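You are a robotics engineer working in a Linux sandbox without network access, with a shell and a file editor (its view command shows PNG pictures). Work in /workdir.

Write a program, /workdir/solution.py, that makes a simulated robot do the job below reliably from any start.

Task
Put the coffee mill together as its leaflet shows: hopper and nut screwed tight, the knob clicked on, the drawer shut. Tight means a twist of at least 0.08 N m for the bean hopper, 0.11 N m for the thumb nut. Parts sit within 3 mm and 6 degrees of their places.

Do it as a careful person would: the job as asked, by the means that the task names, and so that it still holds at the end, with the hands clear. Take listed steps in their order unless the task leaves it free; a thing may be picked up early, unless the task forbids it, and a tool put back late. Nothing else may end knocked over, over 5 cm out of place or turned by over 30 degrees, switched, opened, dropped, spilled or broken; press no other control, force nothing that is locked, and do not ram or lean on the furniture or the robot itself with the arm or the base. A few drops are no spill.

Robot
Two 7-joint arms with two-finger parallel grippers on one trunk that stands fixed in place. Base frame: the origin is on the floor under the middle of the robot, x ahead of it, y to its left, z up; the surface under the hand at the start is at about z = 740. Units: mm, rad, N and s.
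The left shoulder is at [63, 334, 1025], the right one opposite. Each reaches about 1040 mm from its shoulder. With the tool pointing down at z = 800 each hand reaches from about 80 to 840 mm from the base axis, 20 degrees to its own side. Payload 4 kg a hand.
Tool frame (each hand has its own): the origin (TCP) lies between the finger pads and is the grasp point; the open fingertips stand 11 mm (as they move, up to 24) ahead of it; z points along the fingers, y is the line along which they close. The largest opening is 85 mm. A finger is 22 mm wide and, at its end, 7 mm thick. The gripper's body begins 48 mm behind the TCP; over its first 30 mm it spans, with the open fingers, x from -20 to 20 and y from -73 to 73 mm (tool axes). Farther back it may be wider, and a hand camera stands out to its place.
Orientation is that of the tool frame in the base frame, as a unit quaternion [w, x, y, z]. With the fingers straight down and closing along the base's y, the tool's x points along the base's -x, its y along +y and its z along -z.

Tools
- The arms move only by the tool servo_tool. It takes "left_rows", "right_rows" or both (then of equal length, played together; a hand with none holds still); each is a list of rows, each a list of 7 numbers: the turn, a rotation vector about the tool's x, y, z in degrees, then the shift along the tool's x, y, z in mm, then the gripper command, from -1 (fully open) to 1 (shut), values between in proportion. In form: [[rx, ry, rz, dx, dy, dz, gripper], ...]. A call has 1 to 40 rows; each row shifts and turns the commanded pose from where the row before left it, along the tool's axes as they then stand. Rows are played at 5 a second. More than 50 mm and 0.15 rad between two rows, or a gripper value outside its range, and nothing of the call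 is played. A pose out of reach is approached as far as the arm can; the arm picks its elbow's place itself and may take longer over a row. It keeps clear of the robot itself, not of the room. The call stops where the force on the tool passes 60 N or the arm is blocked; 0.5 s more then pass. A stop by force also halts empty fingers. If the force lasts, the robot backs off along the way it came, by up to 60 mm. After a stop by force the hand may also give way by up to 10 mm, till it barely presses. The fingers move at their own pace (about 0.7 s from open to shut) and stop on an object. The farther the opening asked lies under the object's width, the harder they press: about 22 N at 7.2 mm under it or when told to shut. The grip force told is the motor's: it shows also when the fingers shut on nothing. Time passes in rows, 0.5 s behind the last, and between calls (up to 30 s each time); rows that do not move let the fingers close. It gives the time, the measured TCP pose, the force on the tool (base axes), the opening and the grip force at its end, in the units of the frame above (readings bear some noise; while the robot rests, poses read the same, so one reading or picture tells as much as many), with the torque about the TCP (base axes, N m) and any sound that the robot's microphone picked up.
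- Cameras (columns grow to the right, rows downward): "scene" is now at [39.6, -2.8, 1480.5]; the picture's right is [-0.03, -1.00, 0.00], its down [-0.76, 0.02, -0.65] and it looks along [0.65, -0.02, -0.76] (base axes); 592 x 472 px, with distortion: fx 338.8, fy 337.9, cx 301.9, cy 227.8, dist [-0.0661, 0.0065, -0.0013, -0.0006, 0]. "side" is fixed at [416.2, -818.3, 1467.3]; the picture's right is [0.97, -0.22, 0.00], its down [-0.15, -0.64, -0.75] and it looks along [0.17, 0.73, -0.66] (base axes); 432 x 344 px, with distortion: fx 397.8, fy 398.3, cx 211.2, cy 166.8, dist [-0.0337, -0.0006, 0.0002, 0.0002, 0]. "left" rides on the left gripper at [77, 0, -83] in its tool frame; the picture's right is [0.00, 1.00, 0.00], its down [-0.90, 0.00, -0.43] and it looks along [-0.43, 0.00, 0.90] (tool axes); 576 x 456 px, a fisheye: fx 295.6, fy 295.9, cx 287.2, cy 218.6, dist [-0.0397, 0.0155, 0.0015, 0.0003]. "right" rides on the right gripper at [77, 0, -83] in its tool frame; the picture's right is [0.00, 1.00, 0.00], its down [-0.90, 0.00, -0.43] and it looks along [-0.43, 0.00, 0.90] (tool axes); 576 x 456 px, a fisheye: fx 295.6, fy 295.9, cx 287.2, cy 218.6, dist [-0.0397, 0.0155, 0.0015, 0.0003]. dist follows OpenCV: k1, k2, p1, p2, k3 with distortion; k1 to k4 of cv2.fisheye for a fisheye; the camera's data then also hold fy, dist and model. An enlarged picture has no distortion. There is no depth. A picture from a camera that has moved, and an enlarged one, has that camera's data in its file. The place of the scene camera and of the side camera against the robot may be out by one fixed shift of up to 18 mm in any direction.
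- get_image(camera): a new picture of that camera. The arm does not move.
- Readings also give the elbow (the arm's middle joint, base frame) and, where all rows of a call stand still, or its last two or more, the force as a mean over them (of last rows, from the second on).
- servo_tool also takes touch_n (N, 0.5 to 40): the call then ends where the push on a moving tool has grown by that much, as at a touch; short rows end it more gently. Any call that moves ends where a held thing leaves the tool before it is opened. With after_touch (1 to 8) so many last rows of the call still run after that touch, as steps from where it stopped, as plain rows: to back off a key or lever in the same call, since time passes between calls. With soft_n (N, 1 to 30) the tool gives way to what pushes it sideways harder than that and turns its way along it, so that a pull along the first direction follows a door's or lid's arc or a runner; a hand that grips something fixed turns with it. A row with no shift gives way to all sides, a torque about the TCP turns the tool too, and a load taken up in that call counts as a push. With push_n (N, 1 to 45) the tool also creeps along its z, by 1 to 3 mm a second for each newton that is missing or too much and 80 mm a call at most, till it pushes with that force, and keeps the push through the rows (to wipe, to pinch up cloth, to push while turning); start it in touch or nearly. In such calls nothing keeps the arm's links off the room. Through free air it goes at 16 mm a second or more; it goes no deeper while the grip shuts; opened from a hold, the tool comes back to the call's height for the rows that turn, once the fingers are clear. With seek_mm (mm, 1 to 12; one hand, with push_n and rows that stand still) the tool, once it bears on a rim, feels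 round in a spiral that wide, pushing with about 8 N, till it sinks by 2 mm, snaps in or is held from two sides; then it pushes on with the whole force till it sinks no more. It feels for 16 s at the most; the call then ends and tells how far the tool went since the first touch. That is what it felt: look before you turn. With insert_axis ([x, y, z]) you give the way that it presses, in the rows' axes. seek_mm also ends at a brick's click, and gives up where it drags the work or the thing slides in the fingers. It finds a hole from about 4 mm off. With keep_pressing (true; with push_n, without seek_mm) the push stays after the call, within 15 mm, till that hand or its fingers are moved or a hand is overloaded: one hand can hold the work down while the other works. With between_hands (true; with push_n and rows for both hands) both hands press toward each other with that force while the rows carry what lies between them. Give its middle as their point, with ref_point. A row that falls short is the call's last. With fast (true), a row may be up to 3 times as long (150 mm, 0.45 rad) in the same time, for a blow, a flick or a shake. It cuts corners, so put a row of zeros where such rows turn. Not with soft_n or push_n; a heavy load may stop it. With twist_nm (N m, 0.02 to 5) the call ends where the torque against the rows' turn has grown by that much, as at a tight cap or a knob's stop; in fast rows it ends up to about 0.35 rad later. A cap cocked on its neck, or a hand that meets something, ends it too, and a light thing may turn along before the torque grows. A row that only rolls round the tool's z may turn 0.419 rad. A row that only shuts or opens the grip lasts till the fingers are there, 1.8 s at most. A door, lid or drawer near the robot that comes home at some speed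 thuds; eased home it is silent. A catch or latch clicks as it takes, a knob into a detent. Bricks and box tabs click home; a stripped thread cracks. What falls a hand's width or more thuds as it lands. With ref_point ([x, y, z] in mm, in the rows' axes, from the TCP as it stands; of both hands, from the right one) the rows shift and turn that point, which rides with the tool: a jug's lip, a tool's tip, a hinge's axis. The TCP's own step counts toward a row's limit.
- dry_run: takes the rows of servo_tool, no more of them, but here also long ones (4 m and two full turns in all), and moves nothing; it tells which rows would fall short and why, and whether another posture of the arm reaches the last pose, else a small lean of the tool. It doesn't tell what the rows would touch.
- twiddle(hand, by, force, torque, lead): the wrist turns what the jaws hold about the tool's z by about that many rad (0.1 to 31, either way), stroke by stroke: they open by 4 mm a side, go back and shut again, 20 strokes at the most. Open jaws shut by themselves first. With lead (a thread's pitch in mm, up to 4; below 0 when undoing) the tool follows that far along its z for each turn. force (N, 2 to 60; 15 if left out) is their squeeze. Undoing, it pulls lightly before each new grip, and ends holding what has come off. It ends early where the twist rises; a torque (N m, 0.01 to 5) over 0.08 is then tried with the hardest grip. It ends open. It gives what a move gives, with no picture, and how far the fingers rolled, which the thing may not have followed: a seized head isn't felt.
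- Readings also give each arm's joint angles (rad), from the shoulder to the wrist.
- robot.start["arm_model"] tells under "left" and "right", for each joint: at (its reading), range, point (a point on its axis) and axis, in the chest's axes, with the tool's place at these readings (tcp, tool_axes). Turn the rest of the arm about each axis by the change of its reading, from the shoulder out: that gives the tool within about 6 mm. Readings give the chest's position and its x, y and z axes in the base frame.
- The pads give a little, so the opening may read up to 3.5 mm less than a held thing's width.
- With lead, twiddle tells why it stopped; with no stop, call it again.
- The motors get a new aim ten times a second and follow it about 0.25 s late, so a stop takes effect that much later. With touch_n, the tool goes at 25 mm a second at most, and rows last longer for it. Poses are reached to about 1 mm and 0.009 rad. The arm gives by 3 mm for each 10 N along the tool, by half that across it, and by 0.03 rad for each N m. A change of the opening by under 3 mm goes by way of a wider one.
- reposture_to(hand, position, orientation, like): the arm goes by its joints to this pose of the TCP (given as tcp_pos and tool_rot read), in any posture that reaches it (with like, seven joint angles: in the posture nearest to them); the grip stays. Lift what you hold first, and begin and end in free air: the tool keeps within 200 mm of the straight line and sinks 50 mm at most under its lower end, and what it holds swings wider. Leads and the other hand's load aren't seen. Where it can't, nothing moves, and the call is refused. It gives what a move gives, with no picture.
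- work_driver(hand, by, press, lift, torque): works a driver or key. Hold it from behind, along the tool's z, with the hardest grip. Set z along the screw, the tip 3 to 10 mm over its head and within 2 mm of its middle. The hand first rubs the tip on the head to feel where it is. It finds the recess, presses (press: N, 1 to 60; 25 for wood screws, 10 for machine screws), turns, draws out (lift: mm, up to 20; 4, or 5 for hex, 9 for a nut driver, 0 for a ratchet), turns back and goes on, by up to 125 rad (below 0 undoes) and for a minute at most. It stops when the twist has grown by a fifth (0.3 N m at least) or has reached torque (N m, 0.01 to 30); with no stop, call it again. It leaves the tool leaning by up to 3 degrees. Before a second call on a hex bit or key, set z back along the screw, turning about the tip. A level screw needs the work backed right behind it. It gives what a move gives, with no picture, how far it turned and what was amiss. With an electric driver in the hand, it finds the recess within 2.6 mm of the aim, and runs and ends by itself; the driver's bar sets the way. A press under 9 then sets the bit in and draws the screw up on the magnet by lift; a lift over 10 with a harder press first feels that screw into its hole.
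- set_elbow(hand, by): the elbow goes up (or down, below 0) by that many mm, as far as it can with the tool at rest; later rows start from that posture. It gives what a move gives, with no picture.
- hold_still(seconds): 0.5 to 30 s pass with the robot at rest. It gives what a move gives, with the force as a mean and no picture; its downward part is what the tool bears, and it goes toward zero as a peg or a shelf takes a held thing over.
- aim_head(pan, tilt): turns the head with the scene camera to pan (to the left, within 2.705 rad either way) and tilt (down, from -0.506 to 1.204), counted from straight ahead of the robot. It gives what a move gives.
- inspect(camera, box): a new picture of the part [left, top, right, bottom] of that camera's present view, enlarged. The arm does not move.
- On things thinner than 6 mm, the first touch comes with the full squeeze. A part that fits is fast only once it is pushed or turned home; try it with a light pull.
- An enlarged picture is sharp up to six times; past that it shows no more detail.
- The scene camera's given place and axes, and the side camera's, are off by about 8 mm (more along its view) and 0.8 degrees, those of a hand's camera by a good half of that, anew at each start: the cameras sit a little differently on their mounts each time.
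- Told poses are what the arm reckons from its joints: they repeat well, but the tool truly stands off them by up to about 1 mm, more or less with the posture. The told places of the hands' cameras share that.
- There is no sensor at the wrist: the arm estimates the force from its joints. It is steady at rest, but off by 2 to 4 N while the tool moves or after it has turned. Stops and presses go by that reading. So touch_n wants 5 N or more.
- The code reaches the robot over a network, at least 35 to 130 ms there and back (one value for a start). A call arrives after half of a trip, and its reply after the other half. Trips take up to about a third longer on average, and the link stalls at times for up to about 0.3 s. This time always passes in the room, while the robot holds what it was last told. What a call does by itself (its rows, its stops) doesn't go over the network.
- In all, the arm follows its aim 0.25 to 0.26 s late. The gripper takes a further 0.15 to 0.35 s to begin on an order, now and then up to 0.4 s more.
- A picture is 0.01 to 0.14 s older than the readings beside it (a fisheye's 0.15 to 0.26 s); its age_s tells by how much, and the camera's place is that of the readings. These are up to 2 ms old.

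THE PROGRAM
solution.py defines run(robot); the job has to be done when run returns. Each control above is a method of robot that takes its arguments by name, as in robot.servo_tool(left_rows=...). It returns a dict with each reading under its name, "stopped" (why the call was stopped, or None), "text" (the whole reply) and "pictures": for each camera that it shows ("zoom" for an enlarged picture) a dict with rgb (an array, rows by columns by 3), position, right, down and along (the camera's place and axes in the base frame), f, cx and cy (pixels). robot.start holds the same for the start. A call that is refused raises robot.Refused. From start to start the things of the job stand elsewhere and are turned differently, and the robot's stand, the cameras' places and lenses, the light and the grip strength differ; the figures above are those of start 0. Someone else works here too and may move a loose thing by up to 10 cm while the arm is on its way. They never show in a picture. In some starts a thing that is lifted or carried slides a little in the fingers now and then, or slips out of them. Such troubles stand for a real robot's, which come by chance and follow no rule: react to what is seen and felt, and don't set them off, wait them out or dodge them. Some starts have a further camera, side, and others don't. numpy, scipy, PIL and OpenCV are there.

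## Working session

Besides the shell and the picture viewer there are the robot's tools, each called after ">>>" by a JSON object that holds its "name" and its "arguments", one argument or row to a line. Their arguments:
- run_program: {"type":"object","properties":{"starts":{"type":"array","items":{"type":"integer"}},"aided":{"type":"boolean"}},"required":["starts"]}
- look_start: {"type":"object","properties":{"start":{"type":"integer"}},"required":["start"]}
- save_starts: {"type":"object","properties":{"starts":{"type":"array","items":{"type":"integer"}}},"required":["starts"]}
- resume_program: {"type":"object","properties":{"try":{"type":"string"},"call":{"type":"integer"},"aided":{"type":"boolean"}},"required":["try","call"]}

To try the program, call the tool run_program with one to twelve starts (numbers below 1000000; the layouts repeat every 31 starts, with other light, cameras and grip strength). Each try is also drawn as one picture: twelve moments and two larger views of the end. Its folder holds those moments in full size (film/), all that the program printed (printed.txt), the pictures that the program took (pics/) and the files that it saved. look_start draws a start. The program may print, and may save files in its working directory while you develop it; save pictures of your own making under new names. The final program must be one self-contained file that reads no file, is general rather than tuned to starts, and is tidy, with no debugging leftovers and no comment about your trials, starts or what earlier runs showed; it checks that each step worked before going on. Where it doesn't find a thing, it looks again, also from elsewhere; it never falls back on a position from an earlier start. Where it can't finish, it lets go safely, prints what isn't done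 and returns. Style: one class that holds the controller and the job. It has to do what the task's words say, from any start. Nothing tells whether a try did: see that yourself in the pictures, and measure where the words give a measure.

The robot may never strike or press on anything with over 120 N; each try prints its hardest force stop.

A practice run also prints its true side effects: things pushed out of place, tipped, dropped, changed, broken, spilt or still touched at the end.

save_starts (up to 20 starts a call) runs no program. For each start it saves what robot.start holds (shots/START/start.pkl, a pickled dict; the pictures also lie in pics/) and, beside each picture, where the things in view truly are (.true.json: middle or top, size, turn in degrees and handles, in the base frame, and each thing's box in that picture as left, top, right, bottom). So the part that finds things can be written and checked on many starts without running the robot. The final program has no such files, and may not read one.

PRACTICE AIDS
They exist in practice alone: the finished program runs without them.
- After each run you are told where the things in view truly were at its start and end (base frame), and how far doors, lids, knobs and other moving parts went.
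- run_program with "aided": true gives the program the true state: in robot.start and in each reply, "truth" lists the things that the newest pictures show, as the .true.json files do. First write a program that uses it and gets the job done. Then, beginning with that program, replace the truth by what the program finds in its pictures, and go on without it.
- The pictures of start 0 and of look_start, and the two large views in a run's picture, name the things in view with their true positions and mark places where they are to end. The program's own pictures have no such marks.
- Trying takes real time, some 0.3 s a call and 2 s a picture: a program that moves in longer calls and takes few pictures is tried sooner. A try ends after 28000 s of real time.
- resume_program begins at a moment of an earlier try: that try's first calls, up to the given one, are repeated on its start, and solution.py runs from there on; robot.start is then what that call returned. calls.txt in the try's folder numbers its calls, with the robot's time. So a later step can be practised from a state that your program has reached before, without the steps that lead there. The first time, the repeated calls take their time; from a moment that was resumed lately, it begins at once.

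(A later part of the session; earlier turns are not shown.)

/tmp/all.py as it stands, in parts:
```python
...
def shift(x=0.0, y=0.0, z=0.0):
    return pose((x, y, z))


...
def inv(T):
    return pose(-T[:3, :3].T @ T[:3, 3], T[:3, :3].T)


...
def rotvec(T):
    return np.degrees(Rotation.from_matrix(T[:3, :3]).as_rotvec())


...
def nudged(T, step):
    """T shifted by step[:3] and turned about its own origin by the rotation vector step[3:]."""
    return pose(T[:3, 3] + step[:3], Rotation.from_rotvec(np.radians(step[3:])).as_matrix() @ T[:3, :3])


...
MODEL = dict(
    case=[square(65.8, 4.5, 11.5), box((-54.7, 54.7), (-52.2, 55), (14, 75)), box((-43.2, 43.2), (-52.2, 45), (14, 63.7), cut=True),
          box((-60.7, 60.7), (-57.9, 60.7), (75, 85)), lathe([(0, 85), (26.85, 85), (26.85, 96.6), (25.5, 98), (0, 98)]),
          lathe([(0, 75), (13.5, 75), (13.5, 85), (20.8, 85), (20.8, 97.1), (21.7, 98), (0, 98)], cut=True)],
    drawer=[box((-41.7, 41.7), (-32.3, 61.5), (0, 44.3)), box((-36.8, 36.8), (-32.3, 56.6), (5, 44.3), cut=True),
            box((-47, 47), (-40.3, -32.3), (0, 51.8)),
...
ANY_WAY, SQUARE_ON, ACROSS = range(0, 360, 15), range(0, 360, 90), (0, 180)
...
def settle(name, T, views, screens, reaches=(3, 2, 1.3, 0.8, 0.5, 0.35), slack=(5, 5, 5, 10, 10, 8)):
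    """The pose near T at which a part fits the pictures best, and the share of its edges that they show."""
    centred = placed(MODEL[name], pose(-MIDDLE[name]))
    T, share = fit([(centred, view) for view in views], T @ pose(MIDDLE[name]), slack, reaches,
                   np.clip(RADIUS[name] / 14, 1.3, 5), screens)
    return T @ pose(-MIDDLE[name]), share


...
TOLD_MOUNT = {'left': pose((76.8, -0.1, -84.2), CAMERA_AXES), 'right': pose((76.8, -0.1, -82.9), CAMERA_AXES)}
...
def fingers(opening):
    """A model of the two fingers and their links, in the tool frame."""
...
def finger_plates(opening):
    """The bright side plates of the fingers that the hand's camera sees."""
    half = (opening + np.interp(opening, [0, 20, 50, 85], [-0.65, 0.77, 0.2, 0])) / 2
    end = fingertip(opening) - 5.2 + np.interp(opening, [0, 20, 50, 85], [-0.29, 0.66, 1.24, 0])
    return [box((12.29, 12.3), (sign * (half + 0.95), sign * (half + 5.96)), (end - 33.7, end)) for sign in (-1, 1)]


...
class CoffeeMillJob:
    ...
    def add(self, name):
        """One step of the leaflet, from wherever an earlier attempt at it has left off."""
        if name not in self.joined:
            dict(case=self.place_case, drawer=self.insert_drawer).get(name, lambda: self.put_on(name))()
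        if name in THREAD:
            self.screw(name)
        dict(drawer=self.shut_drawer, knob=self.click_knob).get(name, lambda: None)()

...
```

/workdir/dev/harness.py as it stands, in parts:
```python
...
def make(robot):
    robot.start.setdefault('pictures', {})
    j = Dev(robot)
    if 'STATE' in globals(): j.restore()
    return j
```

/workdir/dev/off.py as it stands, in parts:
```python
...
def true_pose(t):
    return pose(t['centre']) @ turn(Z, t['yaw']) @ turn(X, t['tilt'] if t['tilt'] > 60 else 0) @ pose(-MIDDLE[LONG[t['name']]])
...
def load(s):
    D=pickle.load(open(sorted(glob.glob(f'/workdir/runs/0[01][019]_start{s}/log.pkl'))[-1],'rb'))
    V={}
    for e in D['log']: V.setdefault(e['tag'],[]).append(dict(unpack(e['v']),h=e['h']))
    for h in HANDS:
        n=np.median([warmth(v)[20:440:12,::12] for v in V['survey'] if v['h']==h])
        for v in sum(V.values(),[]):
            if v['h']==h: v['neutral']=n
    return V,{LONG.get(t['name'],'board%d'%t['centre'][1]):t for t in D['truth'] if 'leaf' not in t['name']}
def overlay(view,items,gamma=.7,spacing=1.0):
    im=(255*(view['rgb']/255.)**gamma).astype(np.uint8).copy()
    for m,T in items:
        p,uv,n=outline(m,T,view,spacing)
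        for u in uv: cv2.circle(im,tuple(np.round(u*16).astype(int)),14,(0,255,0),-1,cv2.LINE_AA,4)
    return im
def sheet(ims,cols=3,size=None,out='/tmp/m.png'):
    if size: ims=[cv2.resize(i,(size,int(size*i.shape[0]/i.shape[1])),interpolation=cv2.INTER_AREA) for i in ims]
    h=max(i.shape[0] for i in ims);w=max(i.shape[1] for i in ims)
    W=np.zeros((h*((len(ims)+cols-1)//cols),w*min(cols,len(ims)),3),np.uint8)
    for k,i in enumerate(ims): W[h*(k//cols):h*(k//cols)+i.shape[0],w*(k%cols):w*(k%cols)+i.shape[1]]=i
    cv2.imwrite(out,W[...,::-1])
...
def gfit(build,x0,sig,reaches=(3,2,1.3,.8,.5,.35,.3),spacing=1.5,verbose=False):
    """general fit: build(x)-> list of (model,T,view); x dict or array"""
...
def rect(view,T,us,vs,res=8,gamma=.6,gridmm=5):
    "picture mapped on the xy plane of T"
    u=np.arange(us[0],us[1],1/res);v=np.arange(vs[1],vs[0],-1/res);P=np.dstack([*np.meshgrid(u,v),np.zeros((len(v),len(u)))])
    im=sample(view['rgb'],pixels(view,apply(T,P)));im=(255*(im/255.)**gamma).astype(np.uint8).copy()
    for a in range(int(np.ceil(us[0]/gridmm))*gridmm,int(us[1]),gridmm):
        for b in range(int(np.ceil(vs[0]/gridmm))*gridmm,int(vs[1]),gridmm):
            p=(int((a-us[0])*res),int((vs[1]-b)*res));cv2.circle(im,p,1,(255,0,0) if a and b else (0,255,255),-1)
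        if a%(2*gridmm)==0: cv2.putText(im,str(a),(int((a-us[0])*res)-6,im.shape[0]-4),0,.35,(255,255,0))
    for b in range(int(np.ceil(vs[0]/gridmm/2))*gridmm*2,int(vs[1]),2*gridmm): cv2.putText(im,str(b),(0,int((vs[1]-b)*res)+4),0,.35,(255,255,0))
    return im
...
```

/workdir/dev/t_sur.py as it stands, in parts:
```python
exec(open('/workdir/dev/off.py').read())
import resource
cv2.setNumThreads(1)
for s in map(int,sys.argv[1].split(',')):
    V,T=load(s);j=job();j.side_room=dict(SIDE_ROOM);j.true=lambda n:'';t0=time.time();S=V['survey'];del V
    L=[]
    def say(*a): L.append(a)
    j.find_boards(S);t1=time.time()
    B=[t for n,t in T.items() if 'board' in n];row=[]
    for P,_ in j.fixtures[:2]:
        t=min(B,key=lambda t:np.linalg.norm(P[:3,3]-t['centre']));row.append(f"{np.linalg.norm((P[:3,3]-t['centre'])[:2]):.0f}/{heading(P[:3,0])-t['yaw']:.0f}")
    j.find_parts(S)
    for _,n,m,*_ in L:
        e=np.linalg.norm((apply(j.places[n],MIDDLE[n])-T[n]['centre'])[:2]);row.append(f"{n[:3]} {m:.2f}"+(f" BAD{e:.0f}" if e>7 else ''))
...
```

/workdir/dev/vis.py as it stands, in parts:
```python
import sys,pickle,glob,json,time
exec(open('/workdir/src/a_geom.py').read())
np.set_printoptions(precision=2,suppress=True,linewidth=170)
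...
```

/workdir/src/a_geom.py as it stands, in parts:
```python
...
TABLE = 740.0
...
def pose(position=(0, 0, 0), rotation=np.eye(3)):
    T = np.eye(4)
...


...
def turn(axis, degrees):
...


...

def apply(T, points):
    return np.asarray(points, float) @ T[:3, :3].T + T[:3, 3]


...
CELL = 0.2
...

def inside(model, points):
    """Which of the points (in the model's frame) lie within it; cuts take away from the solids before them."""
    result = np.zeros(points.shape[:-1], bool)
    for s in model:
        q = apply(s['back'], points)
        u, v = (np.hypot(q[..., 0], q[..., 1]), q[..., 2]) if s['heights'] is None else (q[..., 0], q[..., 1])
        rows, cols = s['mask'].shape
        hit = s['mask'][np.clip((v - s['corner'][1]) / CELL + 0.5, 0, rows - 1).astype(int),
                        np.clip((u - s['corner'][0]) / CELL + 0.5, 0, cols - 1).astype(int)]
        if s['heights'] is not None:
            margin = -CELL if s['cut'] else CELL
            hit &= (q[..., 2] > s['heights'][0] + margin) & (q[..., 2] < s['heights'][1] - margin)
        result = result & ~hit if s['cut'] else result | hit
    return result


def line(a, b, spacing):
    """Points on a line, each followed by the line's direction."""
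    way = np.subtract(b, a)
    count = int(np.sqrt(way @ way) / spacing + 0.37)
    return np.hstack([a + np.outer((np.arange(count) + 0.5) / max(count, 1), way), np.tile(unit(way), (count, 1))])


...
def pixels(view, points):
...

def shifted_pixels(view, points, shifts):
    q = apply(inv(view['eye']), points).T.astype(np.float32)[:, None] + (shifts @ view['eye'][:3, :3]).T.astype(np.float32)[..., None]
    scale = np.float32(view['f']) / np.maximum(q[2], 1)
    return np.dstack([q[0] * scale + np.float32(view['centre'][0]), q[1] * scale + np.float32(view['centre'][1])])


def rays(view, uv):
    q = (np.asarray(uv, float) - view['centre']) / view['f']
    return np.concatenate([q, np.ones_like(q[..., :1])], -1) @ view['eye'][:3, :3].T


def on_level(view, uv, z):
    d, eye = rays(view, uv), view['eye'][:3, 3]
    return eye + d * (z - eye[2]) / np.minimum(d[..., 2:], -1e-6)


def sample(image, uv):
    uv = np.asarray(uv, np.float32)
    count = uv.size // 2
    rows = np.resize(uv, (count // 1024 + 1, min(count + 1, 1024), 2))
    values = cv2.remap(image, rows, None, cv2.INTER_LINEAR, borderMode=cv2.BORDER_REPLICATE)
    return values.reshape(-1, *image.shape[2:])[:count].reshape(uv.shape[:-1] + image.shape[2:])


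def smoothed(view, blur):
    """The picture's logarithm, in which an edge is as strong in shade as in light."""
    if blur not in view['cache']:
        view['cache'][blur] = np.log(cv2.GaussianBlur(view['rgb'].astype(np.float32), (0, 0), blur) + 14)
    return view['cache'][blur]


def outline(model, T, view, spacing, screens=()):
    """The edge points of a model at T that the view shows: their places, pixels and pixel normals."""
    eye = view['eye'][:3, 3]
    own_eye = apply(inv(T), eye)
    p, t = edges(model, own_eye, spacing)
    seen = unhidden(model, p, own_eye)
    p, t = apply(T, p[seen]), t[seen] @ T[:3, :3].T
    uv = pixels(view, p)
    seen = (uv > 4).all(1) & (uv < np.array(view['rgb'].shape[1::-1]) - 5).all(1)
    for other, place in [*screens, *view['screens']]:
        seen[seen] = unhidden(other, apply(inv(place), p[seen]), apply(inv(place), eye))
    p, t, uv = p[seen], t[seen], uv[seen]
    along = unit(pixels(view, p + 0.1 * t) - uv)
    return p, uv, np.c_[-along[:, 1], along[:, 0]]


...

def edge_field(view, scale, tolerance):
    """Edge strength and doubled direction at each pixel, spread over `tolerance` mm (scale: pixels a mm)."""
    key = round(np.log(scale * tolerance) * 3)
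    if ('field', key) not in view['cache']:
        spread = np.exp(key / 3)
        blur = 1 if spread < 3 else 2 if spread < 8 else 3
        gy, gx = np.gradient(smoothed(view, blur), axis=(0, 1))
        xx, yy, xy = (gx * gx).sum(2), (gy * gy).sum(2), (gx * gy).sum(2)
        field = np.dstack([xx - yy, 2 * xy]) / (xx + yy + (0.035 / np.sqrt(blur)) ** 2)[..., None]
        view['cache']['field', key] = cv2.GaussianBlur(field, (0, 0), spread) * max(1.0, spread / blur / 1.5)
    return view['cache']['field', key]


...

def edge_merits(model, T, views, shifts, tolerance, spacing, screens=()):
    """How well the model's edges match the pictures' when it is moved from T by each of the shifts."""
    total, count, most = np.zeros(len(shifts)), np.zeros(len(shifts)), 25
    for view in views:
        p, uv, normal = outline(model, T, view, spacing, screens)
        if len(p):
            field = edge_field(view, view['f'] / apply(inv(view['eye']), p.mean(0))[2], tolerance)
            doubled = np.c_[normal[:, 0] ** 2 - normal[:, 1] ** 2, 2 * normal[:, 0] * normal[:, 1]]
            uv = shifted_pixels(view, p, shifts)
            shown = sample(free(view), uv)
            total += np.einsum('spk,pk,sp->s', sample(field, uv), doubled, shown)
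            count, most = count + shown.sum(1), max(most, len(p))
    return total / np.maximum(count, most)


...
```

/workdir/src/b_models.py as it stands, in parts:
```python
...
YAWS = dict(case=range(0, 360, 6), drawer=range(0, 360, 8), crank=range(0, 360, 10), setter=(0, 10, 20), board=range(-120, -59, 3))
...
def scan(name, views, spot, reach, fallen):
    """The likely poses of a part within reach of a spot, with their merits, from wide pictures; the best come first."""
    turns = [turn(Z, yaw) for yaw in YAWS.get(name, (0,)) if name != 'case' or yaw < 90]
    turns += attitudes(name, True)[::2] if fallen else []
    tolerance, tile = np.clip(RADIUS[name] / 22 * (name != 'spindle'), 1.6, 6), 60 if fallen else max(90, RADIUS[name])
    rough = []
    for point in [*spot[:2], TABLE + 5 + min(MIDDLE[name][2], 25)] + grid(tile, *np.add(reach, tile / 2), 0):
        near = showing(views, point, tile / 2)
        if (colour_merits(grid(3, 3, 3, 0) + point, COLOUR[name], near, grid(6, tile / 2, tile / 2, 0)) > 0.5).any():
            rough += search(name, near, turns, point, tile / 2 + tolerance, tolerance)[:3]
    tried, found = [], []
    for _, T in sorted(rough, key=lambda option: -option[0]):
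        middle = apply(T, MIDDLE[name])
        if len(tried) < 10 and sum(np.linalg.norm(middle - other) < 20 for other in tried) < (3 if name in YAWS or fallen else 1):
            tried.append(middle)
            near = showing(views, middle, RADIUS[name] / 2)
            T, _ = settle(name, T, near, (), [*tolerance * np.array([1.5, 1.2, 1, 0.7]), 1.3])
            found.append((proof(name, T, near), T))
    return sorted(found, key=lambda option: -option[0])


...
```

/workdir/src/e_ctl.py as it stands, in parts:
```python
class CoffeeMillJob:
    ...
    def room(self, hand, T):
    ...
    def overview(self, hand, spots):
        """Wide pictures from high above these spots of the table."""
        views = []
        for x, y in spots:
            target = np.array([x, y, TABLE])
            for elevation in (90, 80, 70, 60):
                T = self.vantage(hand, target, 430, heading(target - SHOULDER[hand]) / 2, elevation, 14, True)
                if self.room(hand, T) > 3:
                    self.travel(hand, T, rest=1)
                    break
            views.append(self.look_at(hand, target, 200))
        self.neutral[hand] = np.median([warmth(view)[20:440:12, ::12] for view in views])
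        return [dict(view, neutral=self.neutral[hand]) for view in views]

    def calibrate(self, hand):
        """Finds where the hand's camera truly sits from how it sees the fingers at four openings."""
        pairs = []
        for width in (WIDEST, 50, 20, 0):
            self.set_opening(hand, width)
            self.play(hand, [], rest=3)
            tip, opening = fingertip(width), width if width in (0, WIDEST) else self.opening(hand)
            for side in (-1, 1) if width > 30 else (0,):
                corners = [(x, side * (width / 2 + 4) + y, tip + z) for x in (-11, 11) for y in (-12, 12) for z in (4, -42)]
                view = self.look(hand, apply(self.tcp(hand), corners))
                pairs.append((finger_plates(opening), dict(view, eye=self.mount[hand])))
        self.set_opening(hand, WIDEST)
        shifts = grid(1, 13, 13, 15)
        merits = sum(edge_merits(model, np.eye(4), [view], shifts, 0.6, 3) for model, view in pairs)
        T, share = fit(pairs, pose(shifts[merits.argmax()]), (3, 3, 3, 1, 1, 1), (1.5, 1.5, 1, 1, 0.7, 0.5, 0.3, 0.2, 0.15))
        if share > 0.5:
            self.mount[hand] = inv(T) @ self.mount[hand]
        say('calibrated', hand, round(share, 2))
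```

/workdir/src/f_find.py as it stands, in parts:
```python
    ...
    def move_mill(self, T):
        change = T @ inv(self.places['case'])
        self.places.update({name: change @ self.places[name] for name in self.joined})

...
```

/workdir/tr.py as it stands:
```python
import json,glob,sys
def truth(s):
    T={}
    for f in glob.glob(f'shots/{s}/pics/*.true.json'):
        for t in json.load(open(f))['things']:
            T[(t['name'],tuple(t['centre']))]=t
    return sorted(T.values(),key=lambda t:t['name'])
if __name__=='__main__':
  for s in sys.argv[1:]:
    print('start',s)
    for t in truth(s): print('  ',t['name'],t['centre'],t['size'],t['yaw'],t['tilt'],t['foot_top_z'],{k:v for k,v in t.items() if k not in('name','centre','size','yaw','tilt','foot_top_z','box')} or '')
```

```bash
cd /workdir && python3 tr.py $(seq 0 19) | grep -iE "^[0-9]+|case|start" | cut -c1-170 | head -70; cat runs/019_start5/out.txt | cut -c1-160 | head -60
```

```text
start 0
   mill case [672.0, -70.0, 789.0] [132.0, 132.0, 98.0] 176.0 0 [740.0, 838.0] 
start 1
   mill case [648.0, -3.0, 789.0] [132.0, 132.0, 98.0] -92.0 0 [740.0, 838.0] 
start 2
   mill case [734.0, 69.0, 789.0] [132.0, 132.0, 98.0] -82.0 0 [740.0, 838.0] 
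start 3
   mill case [704.0, -5.0, 789.0] [132.0, 132.0, 98.0] -88.0 0 [740.0, 838.0] 
start 4
   mill case [646.0, -69.0, 789.0] [132.0, 132.0, 98.0] -96.0 0 [740.0, 838.0] 
start 5
   mill case [675.0, -121.0, 789.0] [132.0, 132.0, 98.0] -97.0 0 [740.0, 838.0] 
start 6
   mill case [513.0, -56.0, 789.0] [132.0, 132.0, 98.0] -27.0 0 [740.0, 838.0] 
start 7
   mill case [703.0, 44.0, 789.0] [132.0, 132.0, 98.0] -92.0 0 [740.0, 838.0] 
start 8
   mill case [659.0, -70.0, 789.0] [132.0, 132.0, 98.0] -90.0 0 [740.0, 838.0] 
start 9
   mill case [618.0, -9.0, 789.0] [132.0, 132.0, 98.0] -90.0 0 [740.0, 838.0] 
start 10
   mill case [664.0, 47.0, 789.0] [132.0, 132.0, 98.0] -98.0 0 [740.0, 838.0] 
start 11
   mill case [555.0, 26.0, 789.0] [132.0, 132.0, 98.0] 87.0 0 [740.0, 838.0] 
start 12
   mill case [638.0, -129.0, 789.0] [132.0, 132.0, 98.0] 1.0 0 [740.0, 838.0] 
start 13
   mill case [496.0, 134.0, 789.0] [132.0, 132.0, 98.0] -89.0 0 [740.0, 838.0] 
start 14
   mill case [534.0, 27.0, 789.0] [132.0, 132.0, 98.0] -99.0 0 [740.0, 838.0] 
start 15
   mill case [684.0, -107.0, 789.0] [132.0, 132.0, 98.0] -85.0 0 [740.0, 838.0] 
start 16
   mill case [709.0, 76.0, 789.0] [132.0, 132.0, 98.0] -99.0 0 [740.0, 838.0] 
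start 17
   mill case [530.0, 136.0, 789.0] [132.0, 132.0, 98.0] -68.0 0 [740.0, 838.0] 
start 18
   mill case [713.0, -18.0, 789.0] [132.0, 132.0, 98.0] -89.0 0 [740.0, 838.0] 
start 19
   mill case [652.0, 81.0, 789.0] [132.0, 132.0, 98.0] -89.0 0 [740.0, 838.0] 
calibrated left 0.89
calibrated right 0.72
survey drawer 0.49 [721.5  58.5 774.6] <720 59 774 y57 t0>
survey hopper 0.4 [660.4 200.3 781.3] <658 201 781 y22 t0>
survey case 0.35 [ 672.9 -121.4  785.4] <675 -121 789 y-97 t0>
survey spindle 0.39 [594.6  30.4 803.6] <595 31 808 y-84 t0>
survey setter 0.43 [ 678.7 -364.9  759.6] <683 -364 761 y-89 t0>
survey ring 0.38 [545.9   6.9 759.8] <544 8 760 y100 t0>
survey crank 0.41 [ 656.1 -428.1  760.4] <660 -427 761 y4 t0>
survey knob 0.59 [ 494.9 -220.7  759.8] <498 -219 760 y-17 t0>
survey bush 0.47 [ 760.6 -228.4  758.7] <764 -227 760 y13 t0>
survey nut 0.25 [ 511.9 -150.8  750.1] <515 -148 749 y-161 t0>
== DONE 1 find the parts call 69 clock 68.4 real 897
locate case right case 0.81 [ 677.1 -121.7  788.5] 84 1 <675 -121 789 y-97 t0>
plan case right direct 86
  last look 0.05 tool 1 lean 0 53.8
!! fit the case the case is no longer where it was 122
  lead case True False 0.42 [ 740.6 -107.3  787.2] <743 -105 789 y-99 t0>
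locate case right case 0.96 [ 744.3 -107.2  789.9] -99 1 <743 -105 789 y-99 t0>
plan case right direct 170
  last look 0.66 tool 7 lean 7 53.8
  shut 54.0 53.8 26.5 [ 0.4 -1.1  0.1] [-1.2  0.6  0.2]
  grip case 0.54 [-0.5  0.   1.7] [ 0.  -4.3 -0.4] opening 53.5
  grip case 0.53 [0.1 0.1 0.9] [-0.2 -4.8 -0.9] opening 53.5
  grip case 0.56 [0.2 0.  0.3] [ 0.1 -3.  -0.2] opening 53.5
  grip case 0.54 [0.1 0.  0.2] [-0.1 -2.4 -0.2] opening 53.5
  lowered [-0.5 -0.8  2.2] [-0.6 -0.8 -6.5]
locate case right case 0.91 [401.6   0.2 789.5] 95 1 <400 -1 789 y-85 t0>
== DONE 2 fit the case call 127 clock 263.2 real 1114
locate drawer left drawer 1.26 [720.7  58.2 772.7] 57 1 <720 59 774 y57 t0>
plan drawer left staged 289
  last look 0.55 tool 14 lean 15 4.9
  shut 4.8 4.9 24.5 [ 0.4  0.1 -0.2] [ 0.1 -0.9 -0.6]
  grip drawer 0.47 [-0.5  0.2 -0.6] [-0.3  0.1 -0.2] opening 4.8
  grip drawer 0.49 [-2.5  0.2  1.7] [ 0.3 -4.8  0.3] opening 4.8
  grip drawer 0.45 [ 0.2  0.1 -0.1] [-0.2  0.1  0. ] opening 4.8
  lowered [ 0.9 -0.4 -0.4] [0.2 0.3 2.6]
locate drawer left drawer 1.14 [424.  239.8 764.2] 88 0 <423 240 766 y87 t0>
plan drawer left direct 345
  last look 0.58 tool 0 lean 0 8.0
!! fit the drawer the fingers met something beside the drawer 357
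locate drawer left drawer 1.35 [424.  239.6 764.2] 87 0 <423 240 766 y87 t0>
plan drawer left direct 378
  last look 0.6 tool 0 lean 0 8.0
!! fit the drawer the fingers met something beside the drawer 388
locate drawer left drawer 1.3 [423.8 239.7 764.3] 87 0 <423 240 766 y87 t0>
plan drawer left direct 408
  last look 0.61 tool 0 lean 0 8.0
!! fit the drawer the fingers met something beside the drawer 418
locate drawer left drawer 1.19 [423.5 239.7 764.4] 87 0 <423 240 766 y87 t0>
plan drawer left direct 438
  last look 0.59 tool 0 lean 0 8.0
  shut 8.0 8.0 26.7 [ 0.1 -0.  -0.7] [0.2 1.  8. ]
  grip drawer 0.45 [ 0.1 -0.  -0.3] [-0.2 -0.1  0.1] opening 8.0
mill left 0.39 [400.5  -1.1 740.3] 104.0 <400 -1 789 y-85 t0>
!! fit the drawer the left hand did not get where it was sent 478
  lowered [ 0.5 -0.7 -1.3] [-0.1 -0.8  0. ]
locate drawer left drawer 1.28 [425.4 239.7 764.3] 104 1 <425 240 766 y104 t0>
plan drawer left direct 506
  last look 0.64 tool 1 lean 0 8.0
```

```bash
cd /workdir && cat >> dev/off.py <<'EOF'
def film(run):
    out=[];f=open(f'/workdir/runs/{run}/views.pkl','rb')
    for _ in range(5000):
        try: out.append(pickle.load(f))
        except Exception: break
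    return out
def opened(v):
    sc=[(fingers(v['opening']),v['tool'])]+([(MODEL[v['held'][0]],v['tool']@v['held'][1])] if v['held'] else [])
    return dict(v,rgb=cv2.imdecode(v['png'],1),cache={},screens=sc)
EOF
export OMP_NUM_THREADS=1 OPENBLAS_NUM_THREADS=1; python3 - <<'EOF'
exec(open('/workdir/dev/off.py').read())
F=film('019_start5')
print([(i,v['call']) for i,v in enumerate(F)][20:50])
sheet([opened(v)['rgb'] for v in F[24:36]],4,380)
EOF
```

```text
[(20, 62), (21, 64), (22, 66), (23, 68), (24, 71), (25, 73), (26, 76), (27, 79), (28, 85), (29, 87), (30, 89), (31, 91), (32, 93), (33, 95), (34, 98), (35, 100), (36, 107), (37, 110), (38, 113), (39, 116), (40, 122), (41, 124), (42, 126), (43, 130), (44, 132), (45, 135), (46, 137), (47, 144), (48, 147), (49, 150)]
```

View /tmp/m.png

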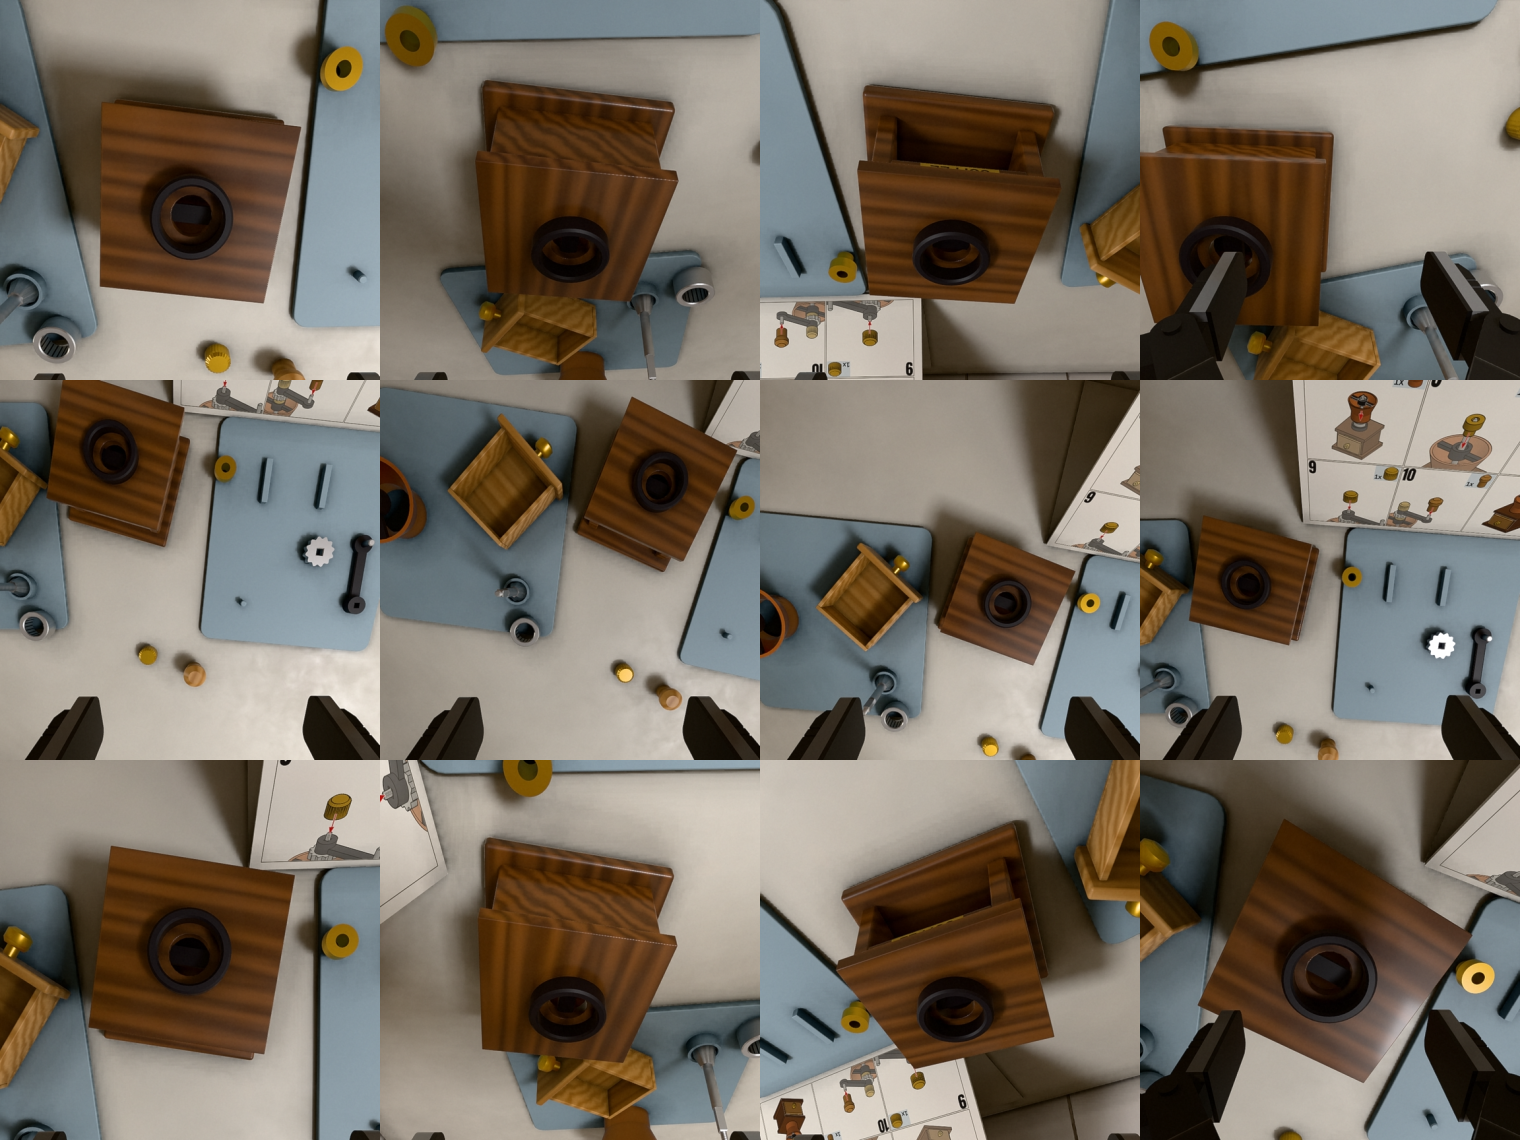

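```bash
cd /workdir && export OMP_NUM_THREADS=1 OPENBLAS_NUM_THREADS=1; python3 - <<'EOF'
exec(open('/workdir/dev/off.py').read())
F=film('019_start5')
ims=[]
for h,k in (('left',0),('right',6)):
    M=F[20]['mount'] if h=='right' else F[13]['mount']
    D=inv(TOLD_MOUNT[h])@M
    print(h,D[:3,3],rotvec(D),[round(F[k+i]['opening'],1) for i in range(6)])
    for i in range(6):
        v=opened(F[k+i]);w=(85,85,50,50,20,0)[i];o=w if w in (0,85) else v['opening']
        v=dict(v,eye=M,screens=[])
        ims.append(overlay(v,[(finger_plates(o),np.eye(4))],gamma=.6,spacing=2))
sheet(ims,4,380)
EOF
```

```text
left [-0.7   4.5  -1.46] [0.19 0.15 0.19] [85.2, 85.2, 50.5, 50.5, 20.5, 0.0]
right [-5.01  4.41 -3.68] [-0.72  0.11  0.17] [85.2, 85.2, 50.0, 50.0, 20.0, 0.0]
```

View /tmp/m.png

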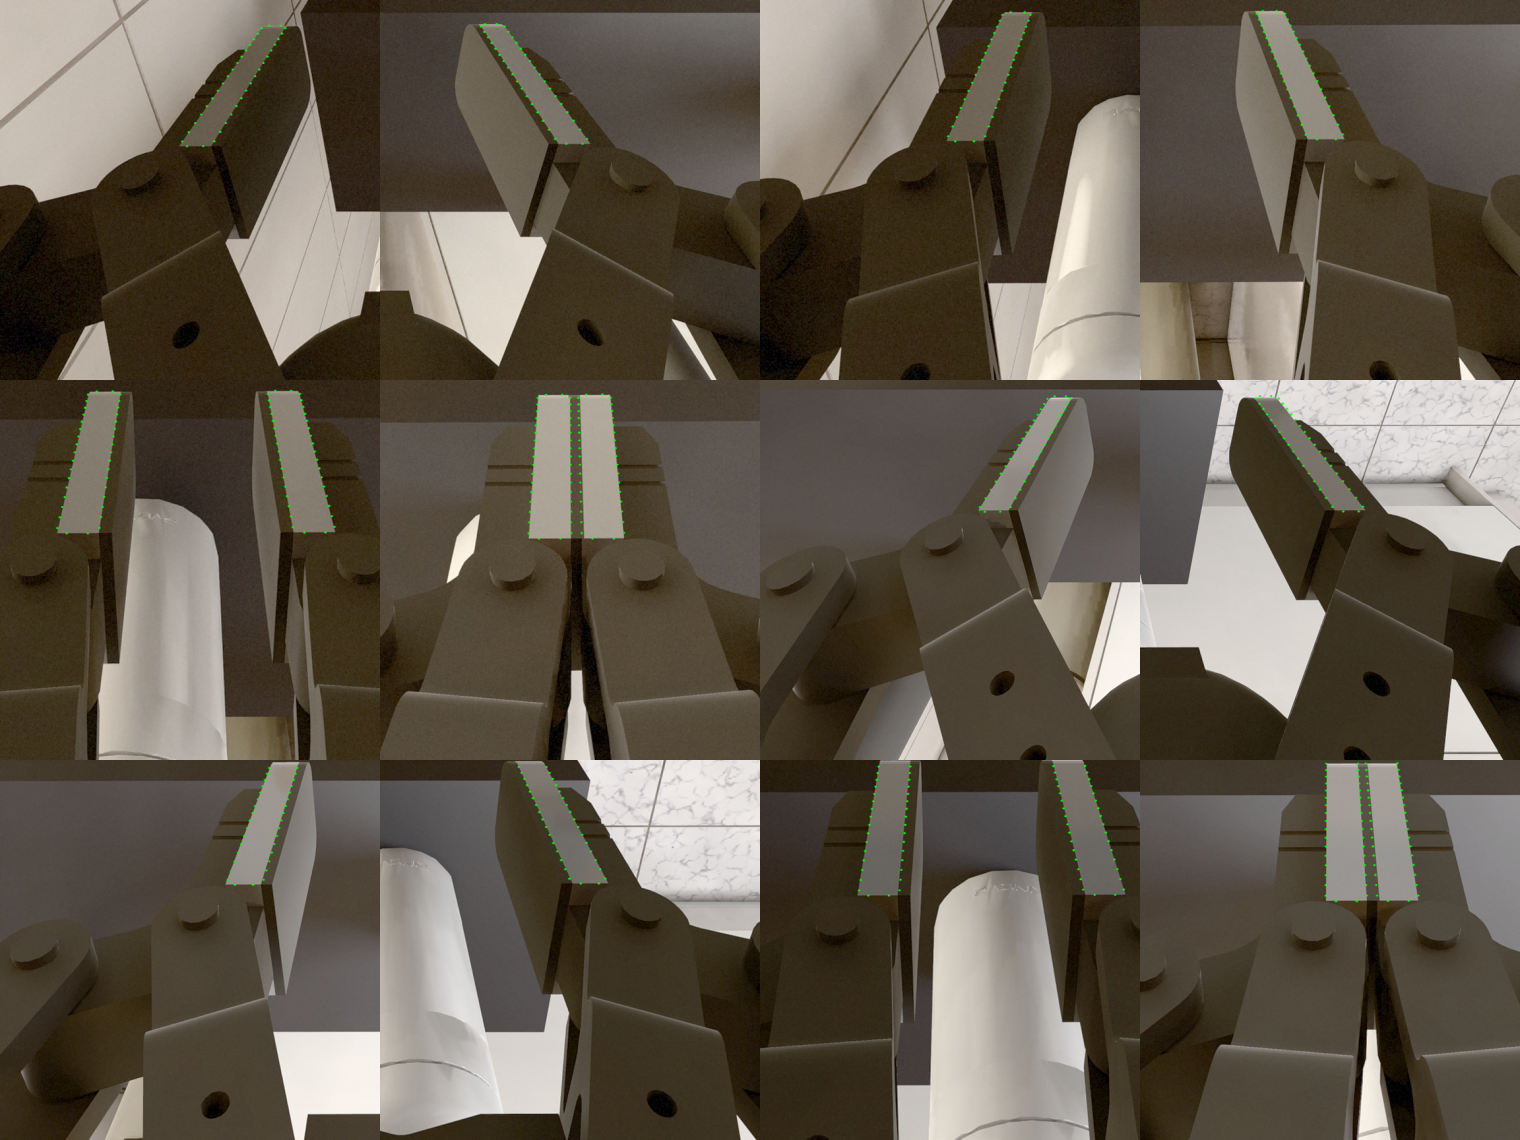

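```bash
cd /workdir && export OMP_NUM_THREADS=1 OPENBLAS_NUM_THREADS=1; python3 - <<'EOF'
import re
s=open('src/a_geom.py').read()
s=s.replace('''def apply(T, points):
    return np.asarray(points, float) @ T[:3, :3].T + T[:3, 3]
''','''def trued(T):
    """T without the rounding errors that long products gather."""
    return pose(T[:3, 3], Rotation.from_matrix(T[:3, :3]).as_matrix())


def apply(T, points):
    return np.asarray(points, float) @ T[:3, :3].T + T[:3, 3]
''')
old=s[s.index('def inside(model, points):'):s.index('def line(a, b, spacing):')]
s=s.replace(old,'''def inside(model, points):
    """Which of the points (in the model's frame) lie within it; cuts take away from the solids before them."""
    columns = np.ones((4, points.size // 3), np.float32)
    columns[:3] = points.reshape(-1, 3).T
    result = np.zeros(columns.shape[1], bool)
    for s in model:
        x, y, z = s['back'][:3].astype(np.float32) @ columns
        across = (np.sqrt(x * x + y * y), z) if s['heights'] is None else (x, y)
        column, row = [np.clip((value - float(corner)) / CELL + 0.5, 0, count - 1).astype(np.int32)
                       for value, corner, count in zip(across, s['corner'], s['mask'].shape[::-1])]
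        hit = s['mask'].take(row * s['mask'].shape[1] + column)
        if s['heights'] is not None:
            margin = -CELL if s['cut'] else CELL
            hit &= (z > s['heights'][0] + margin) & (z < s['heights'][1] - margin)
        result = result & ~hit if s['cut'] else result | hit
    return result.reshape(points.shape[:-1])


''')
old=s[s.index('def shifted_pixels'):s.index('def outline(')]
s=s.replace(old,'''def shifted_pixels(view, points, shifts):
    """The pixels of all the points for each of the shifts."""
    own = apply(inv(view['eye']), points).T.astype(np.float32)
    moved = (shifts @ view['eye'][:3, :3]).T.astype(np.float32)
    x, y, depth = (np.add.outer(a, b) for a, b in zip(moved, own))
    scale = float(view['f']) / np.maximum(depth, 1)
    return cv2.merge([x * scale + float(view['centre'][0]), y * scale + float(view['centre'][1])])


FIXED_POINT = 4096


def layer(make):
    """Keeps a picture that is derived from a view with that view, in fixed point to save room."""
    def kept(view, *settings):
        key = make, *settings
        if key not in view['cache']:
            view['cache'][key] = (make(view, *settings) * FIXED_POINT).astype(np.int16)
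        return view['cache'][key]
    return kept


def sample(image, uv):
    """The values of a layer at these pixels."""
    uv = np.asarray(uv, np.float32)
    rows = uv.reshape(-1, *uv.shape[-2:]) if uv.ndim > 1 else uv[None, None]
    values = [cv2.remap(image, rows[i:i + 30000], None, cv2.INTER_LINEAR, borderMode=cv2.BORDER_REPLICATE)
              for i in range(0, len(rows), 30000)]
    return np.concatenate(values).reshape(uv.shape[:-1] + image.shape[2:]) * np.float32(1 / FIXED_POINT)


def logarithm(view, blur):
    """The picture's logarithm, in which an edge is as strong in shade as in light."""
    return np.log(cv2.GaussianBlur(view['rgb'].astype(np.float32), (0, 0), blur) + 14)


smoothed = layer(logarithm)


''')
old=s[s.index('def edge_field('):s.index('def edge_merits(')]
s=s.replace(old,'''@layer
def edge_field(view, spread):
    """Edge strength and doubled direction at each pixel, spread over so many pixels."""
    blur = 1 if spread < 3 else 2 if spread < 8 else 3
    gy, gx = np.gradient(logarithm(view, blur), axis=(0, 1))
    xx, yy, xy = (np.einsum('ijk,ijk->ij', a, b) for a, b in ((gx, gx), (gy, gy), (gx, gy)))
    field = np.dstack([xx - yy, 2 * xy]) / (xx + yy + 0.035 ** 2 / blur)[..., None]
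    return np.clip(cv2.GaussianBlur(field, (0, 0), spread) * max(1.0, spread / blur / 1.5), -7, 7)


def warmth(view):
    return np.subtract(*logarithm(view, 2).transpose(2, 0, 1)[::2])


@layer
def tint(view, colour):
    """How well each pixel agrees with a colour, from 0 to 1, judged against the table's."""
    warm, light = warmth(view) - float(view['neutral']), logarithm(view, 2).mean(2)
    yellow, blue = np.clip((warm - 0.2) / 0.25, 0, 1), np.clip((-warm - 0.08) / 0.12, 0, 1)
    if colour == 'black':
        return np.clip((np.median(light) - light - 0.3 - 0.5 * blue) / 0.5, 0, 1) * (1 - yellow)
    if colour == 'steel':
        size = int(view['f'] / (view['eye'][2, 3] - TABLE) * 6) * 2 + 1
        contrast = cv2.morphologyEx(light, cv2.MORPH_GRADIENT, np.ones((size, size), np.uint8))
        return np.clip((contrast - 0.1) / 0.2, 0, 1) * (1 - yellow)
    return yellow if colour == 'warm' else blue


def free(view):
    """A layer that is 1 where the picture is open to the search, 0 at its border and where something known is."""
    if 'free' not in view:
        view['free'] = np.pad(np.full(np.array(view['rgb'].shape[:2]) - 4, FIXED_POINT, np.int16), 2)
    return view['free']


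def cover(view, points):
    outer = cv2.convexHull(np.clip(pixels(view, points), -3000, 3000).astype(np.int32))
    cv2.fillConvexPoly(free(view), outer, 0)
    cv2.polylines(free(view), [outer], True, 0, 5)


''')
s=s.replace('''            field = edge_field(view, view['f'] / apply(inv(view['eye']), p.mean(0))[2], tolerance)
            doubled = np.c_[normal[:, 0] ** 2 - normal[:, 1] ** 2, 2 * normal[:, 0] * normal[:, 1]]
            uv = shifted_pixels(view, p, shifts)
            shown = sample(free(view), uv)
            total += np.einsum('spk,pk,sp->s', sample(field, uv), doubled, shown)
''','''            spread = tolerance * view['f'] / apply(inv(view['eye']), p.mean(0))[2]
            field = edge_field(view, np.exp(round(np.log(spread) * 3) / 3))
            doubled = np.c_[normal[:, 0] ** 2 - normal[:, 1] ** 2, 2 * normal[:, 0] * normal[:, 1]]
            uv = shifted_pixels(view, p, shifts)
            shown = sample(free(view), uv)
            total += (sample(field, uv) * shown[..., None]).reshape(len(shifts), -1) @ doubled.astype(np.float32).ravel()
''')
s=s.replace('''    uv = pixels(view, p)
    seen = (uv > 4).all(1) & (uv < np.array(view['rgb'].shape[1::-1]) - 5).all(1)
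''','''    uv = pixels(view, p)
    seen = (uv > 4).all(1) & (uv < np.array(view['rgb'].shape[1::-1]) - 5).all(1)
    seen &= apply(inv(view['eye']), p)[:, 2] > 10
''')
open('src/a_geom.py','w').write(s)
s=open('src/b_models.py').read()
s=s.replace('''    turns = [turn(Z, yaw) for yaw in YAWS.get(name, (0,)) if name != 'case' or yaw < 90]
''','''    for view in views:
        view['cache'].clear()
    turns = [turn(Z, yaw) for yaw in YAWS.get(name, (0,)) if name != 'case' or yaw < 90]
''')
open('src/b_models.py','w').write(s)
s=open('src/e_ctl.py').read()
s=s.replace("return [dict(view, neutral=self.neutral[hand]) for view in views]","return [dict(view, neutral=self.neutral[hand], screens=[]) for view in views]")
s=s.replace("for z in (4, -42)]","for z in (12, -44)]")
open('src/e_ctl.py','w').write(s)
s=open('src/f_find.py').read()
s=s.replace("self.places.update({name: change @ self.places[name] for name in self.joined})","self.places.update({name: trued(change @ self.places[name]) for name in self.joined})")
open('src/f_find.py','w').write(s)
s=open('dev/off.py').read()
s=s.replace("            if v['h']==h: v['neutral']=n\n","            if v['h']==h: v['neutral']=n\n    for v in V['survey']: v['screens']=[]\n")
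s=s.replace("im=sample(view['rgb'],pixels(view,apply(T,P)));","im=cv2.remap(view['rgb'],pixels(view,apply(T,P)).astype(np.float32),None,1);")
open('dev/off.py','w').write(s)
EOF
grep -n "rays(\|on_level(" src/*.py | head; python3 -m cProfile -o /tmp/p.prof dev/t_sur.py 3; python3 -c "
import pstats;p=pstats.Stats('/tmp/p.prof');p.sort_stats('tottime').print_stats(8)" | grep -v '^$' | cut -c1-150
```

```text
3 3+34s 198MB cache39 1/0 1/0 dra 0.52 hop 0.34 cas 0.36 spi 0.48 set 0.38 rin 0.43 cra 0.43 kno 0.58 bus 0.43 nut 0.32 
Wed Dec 23 12:55:42 2026    /tmp/p.prof
         10739721 function calls (10725074 primitive calls) in 38.530 seconds
   Ordered by: internal time
   List reduced from 2313 to 8 due to restriction <8>
   ncalls  tottime  percall  cumtime  percall filename:lineno(function)
    77850    9.193    0.000    9.193    0.000 {remap}
    11485    2.641    0.000    6.735    0.001 /tmp/all.py:181(unhidden)
   207940    2.272    0.000    2.272    0.000 {method 'reduce' of 'numpy.ufunc' objects}
    11496    2.113    0.000    3.787    0.000 /tmp/all.py:122(inside)
      758    1.724    0.002    1.724    0.002 {GaussianBlur}
    76608    1.250    0.000    1.250    0.000 {method 'outer' of 'numpy.ufunc' objects}
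     1877    1.054    0.001   17.791    0.009 /tmp/all.py:340(edge_merits)
    25536    1.043    0.000    3.096    0.000 /tmp/all.py:194(shifted_pixels)
```

```bash
cd /workdir && export OMP_NUM_THREADS=1 OPENBLAS_NUM_THREADS=1; cat > dev/t_cal.py <<'EOF'
exec(open('/workdir/dev/off.py').read())
cv2.setNumThreads(1)
F=film('019_start5')
P=shift(12,0,0)
for idx,T0 in (((24,25,26),shift(675,-121,740)@turn(Z,-97)),((32,33,34),shift(743,-105,740)@turn(Z,-99)),((40,41,42),shift(400,-1,740)@turn(Z,-85))):
    V=[opened(F[i]) for i in idx];M=V[0]['mount']
    def build(x):
        T=nudged(T0,np.r_[x[:3],0,0,x[3]]);m=P@nudged(np.eye(4),np.r_[0,0,0,x[4:7]])@inv(P)@M
        return [(MODEL['case'],T,dict(v,eye=v['tool']@m)) for v in V]
    for sig in (1e-3,.6):
        x,sd,share=gfit(build,np.zeros(7),[5,5,1,3,sig,sig,sig],spacing=4);print(x,sd,round(share,2))
    print([round(settle('case',T0@turn(Z,a),V,(),(3, 2, 1.3, 0.8, 0.5, 0.35), (3, 3, 2, 0.3, 0.3, 2))[1],3) for a in SQUARE_ON])
EOF
python3 dev/t_cal.py
```

```text
[ 0.4  -1.11  2.2   0.52 -0.    0.    0.  ] [0.05 0.05 0.07 0.07 0.   0.   0.  ] 0.32
[ 0.23 -1.26 -0.82  0.27  0.11  0.69  0.2 ] [0.05 0.04 0.13 0.17 0.01 0.02 0.14] 0.51
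[0.348, 0.291, 0.288, 0.303]
[ 0.02 -1.23  2.17  0.1   0.    0.    0.  ] [0.06 0.04 0.07 0.07 0.   0.   0.  ] 0.3
[ 0.06 -1.06 -0.48  0.45  0.12  0.65 -0.48] [0.05 0.04 0.09 0.13 0.01 0.01 0.11] 0.51
[0.339, 0.252, 0.292, 0.279]
[-0.4  -0.64  2.57  0.14  0.    0.    0.  ] [0.05 0.06 0.07 0.08 0.   0.   0.  ] 0.29
[ 0.06 -0.51 -1.23  0.29  0.06  0.77 -0.17] [0.04 0.04 0.11 0.14 0.01 0.02 0.13] 0.45
[0.294, 0.242, 0.294, 0.264]
```

```bash
cd /workdir && export OMP_NUM_THREADS=1 OPENBLAS_NUM_THREADS=1; cat > dev/t_cal2.py <<'EOF'
exec(open('/workdir/dev/off.py').read())
cv2.setNumThreads(1)
P=shift(12,0,0)
for s in map(int,sys.argv[1].split(',')):
    V,T=load(s);row=[]
    for n in ('case','drawer','hopper','ring','crank'):
        if T[n]['tilt']: continue
        T0=true_pose(T[n]);W=V[n]
        def build(x):
            Q=nudged(T0,np.r_[x[:3],0,0,x[3]]);m=P@nudged(np.eye(4),np.r_[0,0,0,x[4:7]])@inv(P)
            return [(MODEL[n],Q,dict(v,eye=v['tool']@m@inv(v['tool'])@v['eye'])) for v in W]
        x,sd,share=gfit(build,np.zeros(7),[5,5,1,3,.5,.5,.2],spacing=4,reaches=(3,2,1.3,.8,.5,.35))
        row.append(f"{n[:3]}{W[0]['h'][0]}{len(W)} {x[4]:5.2f} {x[5]:5.2f} z{x[2]:4.1f} {share:.2f}")
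    print(s,' | '.join(row),flush=True)
EOF
python3 dev/t_cal2.py 0,1,2,3,4,5,6,7,8,9 > /tmp/a & python3 dev/t_cal2.py 10,11,12,13,14,15,16,17,18,19 > /tmp/b; wait; cat /tmp/a /tmp/b
```

```text
0 casr3 -0.01 -0.05 z 0.5 0.40 | rinr3  0.10  0.06 z 0.6 0.80
1 casr3  0.04 -0.02 z-1.0 0.57 | rinl3  0.16 -0.19 z 1.1 0.84 | crar3  0.09 -0.46 z 0.7 0.65
2 casl3 -0.02  0.06 z 0.4 0.44 | dral3  0.08  0.04 z-0.2 0.49 | hopl3 -0.01 -0.15 z 0.8 0.52 | crar3 -0.00 -0.34 z 0.4 0.57
3 casr3  0.09 -0.03 z-1.0 0.53 | dral3  0.05 -0.00 z-0.0 0.46 | hopl3  0.08 -0.06 z 0.9 0.63 | rinl3  0.12 -0.04 z 1.0 0.76 | cral3  0.09 -0.02 z 0.9 0.56
4 casr3  0.03 -0.14 z 0.7 0.50 | dral3 -0.07 -0.18 z-0.5 0.51 | rinl3  0.21 -0.35 z 0.6 0.70 | crar3  0.12 -0.30 z 0.4 0.55
5 casr3  0.06  0.60 z-0.5 0.51 | dral3  0.05  0.05 z-0.2 0.47 | hopl3 -0.01 -0.40 z 0.7 0.63 | rinl3  0.20 -0.20 z 0.5 0.65 | crar3  0.09  0.48 z 0.6 0.60
6 casr3 -0.01 -0.06 z 0.0 0.55 | dral3  0.08 -0.09 z-0.8 0.53 | rinl3  0.12 -0.26 z 0.4 0.77
7 casl3  0.05 -0.22 z 0.9 0.51 | dral3  0.13 -0.17 z-0.4 0.59 | rinl3  0.08 -0.27 z 0.8 0.82
8 casr3  0.02  0.18 z-1.2 0.44 | drar3  0.04  0.20 z-1.3 0.51 | hopl3 -0.05 -0.27 z 0.4 0.54 | rinl3 -0.14 -0.20 z 0.4 0.77 | crar3  0.05  0.22 z 0.2 0.56
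9 casr3  0.08  0.11 z-1.2 0.54 | dral3  0.03 -0.04 z-1.5 0.49 | hopl3  0.14 -0.20 z 0.1 0.68 | rinl3  0.15 -0.41 z 0.4 0.79
10 casl3 -0.03 -0.17 z 0.3 0.40 | rinl3 -0.18 -0.29 z 0.6 0.77 | cral3 -0.03 -0.24 z 0.6 0.54
11 casl3 -0.08 -0.02 z-0.2 0.48 | dral3  0.00 -0.12 z-0.2 0.50 | rinl3 -0.12 -0.42 z 1.3 0.76
12 casr3 -0.04 -0.08 z-0.6 0.53 | dral3 -0.04 -0.04 z-0.4 0.53 | hopl3 -0.09 -0.36 z 0.6 0.60 | rinl3  0.02 -0.10 z 0.3 0.75 | crar3 -0.11 -0.19 z-0.1 0.53
13 casl3  0.08  0.00 z-0.6 0.42 | hopl3  0.16 -0.06 z 1.3 0.69 | rinl3  0.21 -0.25 z 1.6 0.71
14 casl3 -0.06 -0.12 z 0.8 0.52 | dral3 -0.03 -0.34 z 0.1 0.51 | rinl3 -0.12 -0.32 z 1.2 0.79 | crar3 -0.01  0.65 z-0.6 0.52
15 casr3 -0.01 -0.01 z-0.3 0.49 | drar3 -0.02  0.09 z-1.8 0.47 | rinl3  0.38  0.24 z 0.4 0.64
16 casl3  0.06 -0.08 z 0.2 0.49 | dral3  0.04 -0.14 z-0.3 0.54 | hopl3 -0.12 -0.29 z 0.8 0.64 | rinl3  0.15 -0.50 z 1.4 0.81 | cral3  0.03 -0.26 z 1.4 0.55
17 casl3 -0.02 -0.10 z 0.5 0.53 | hopl3 -0.05 -0.22 z 1.5 0.64 | rinl3  0.06 -0.33 z 1.6 0.77 | crar3  0.02 -0.06 z 0.2 0.54
18 casr3  0.04 -0.16 z-0.3 0.55 | dral3  0.17 -0.06 z-0.4 0.51 | rinr3  0.21 -0.30 z 0.2 0.76 | crar3  0.04 -0.26 z 0.5 0.59
19 casl3  0.03  0.16 z-1.1 0.44 | dral3 -0.13 -0.16 z-0.1 0.53 | hopl3 -0.17 -0.09 z 0.5 0.63 | rinl3  0.02 -0.04 z 0.5 0.74
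```

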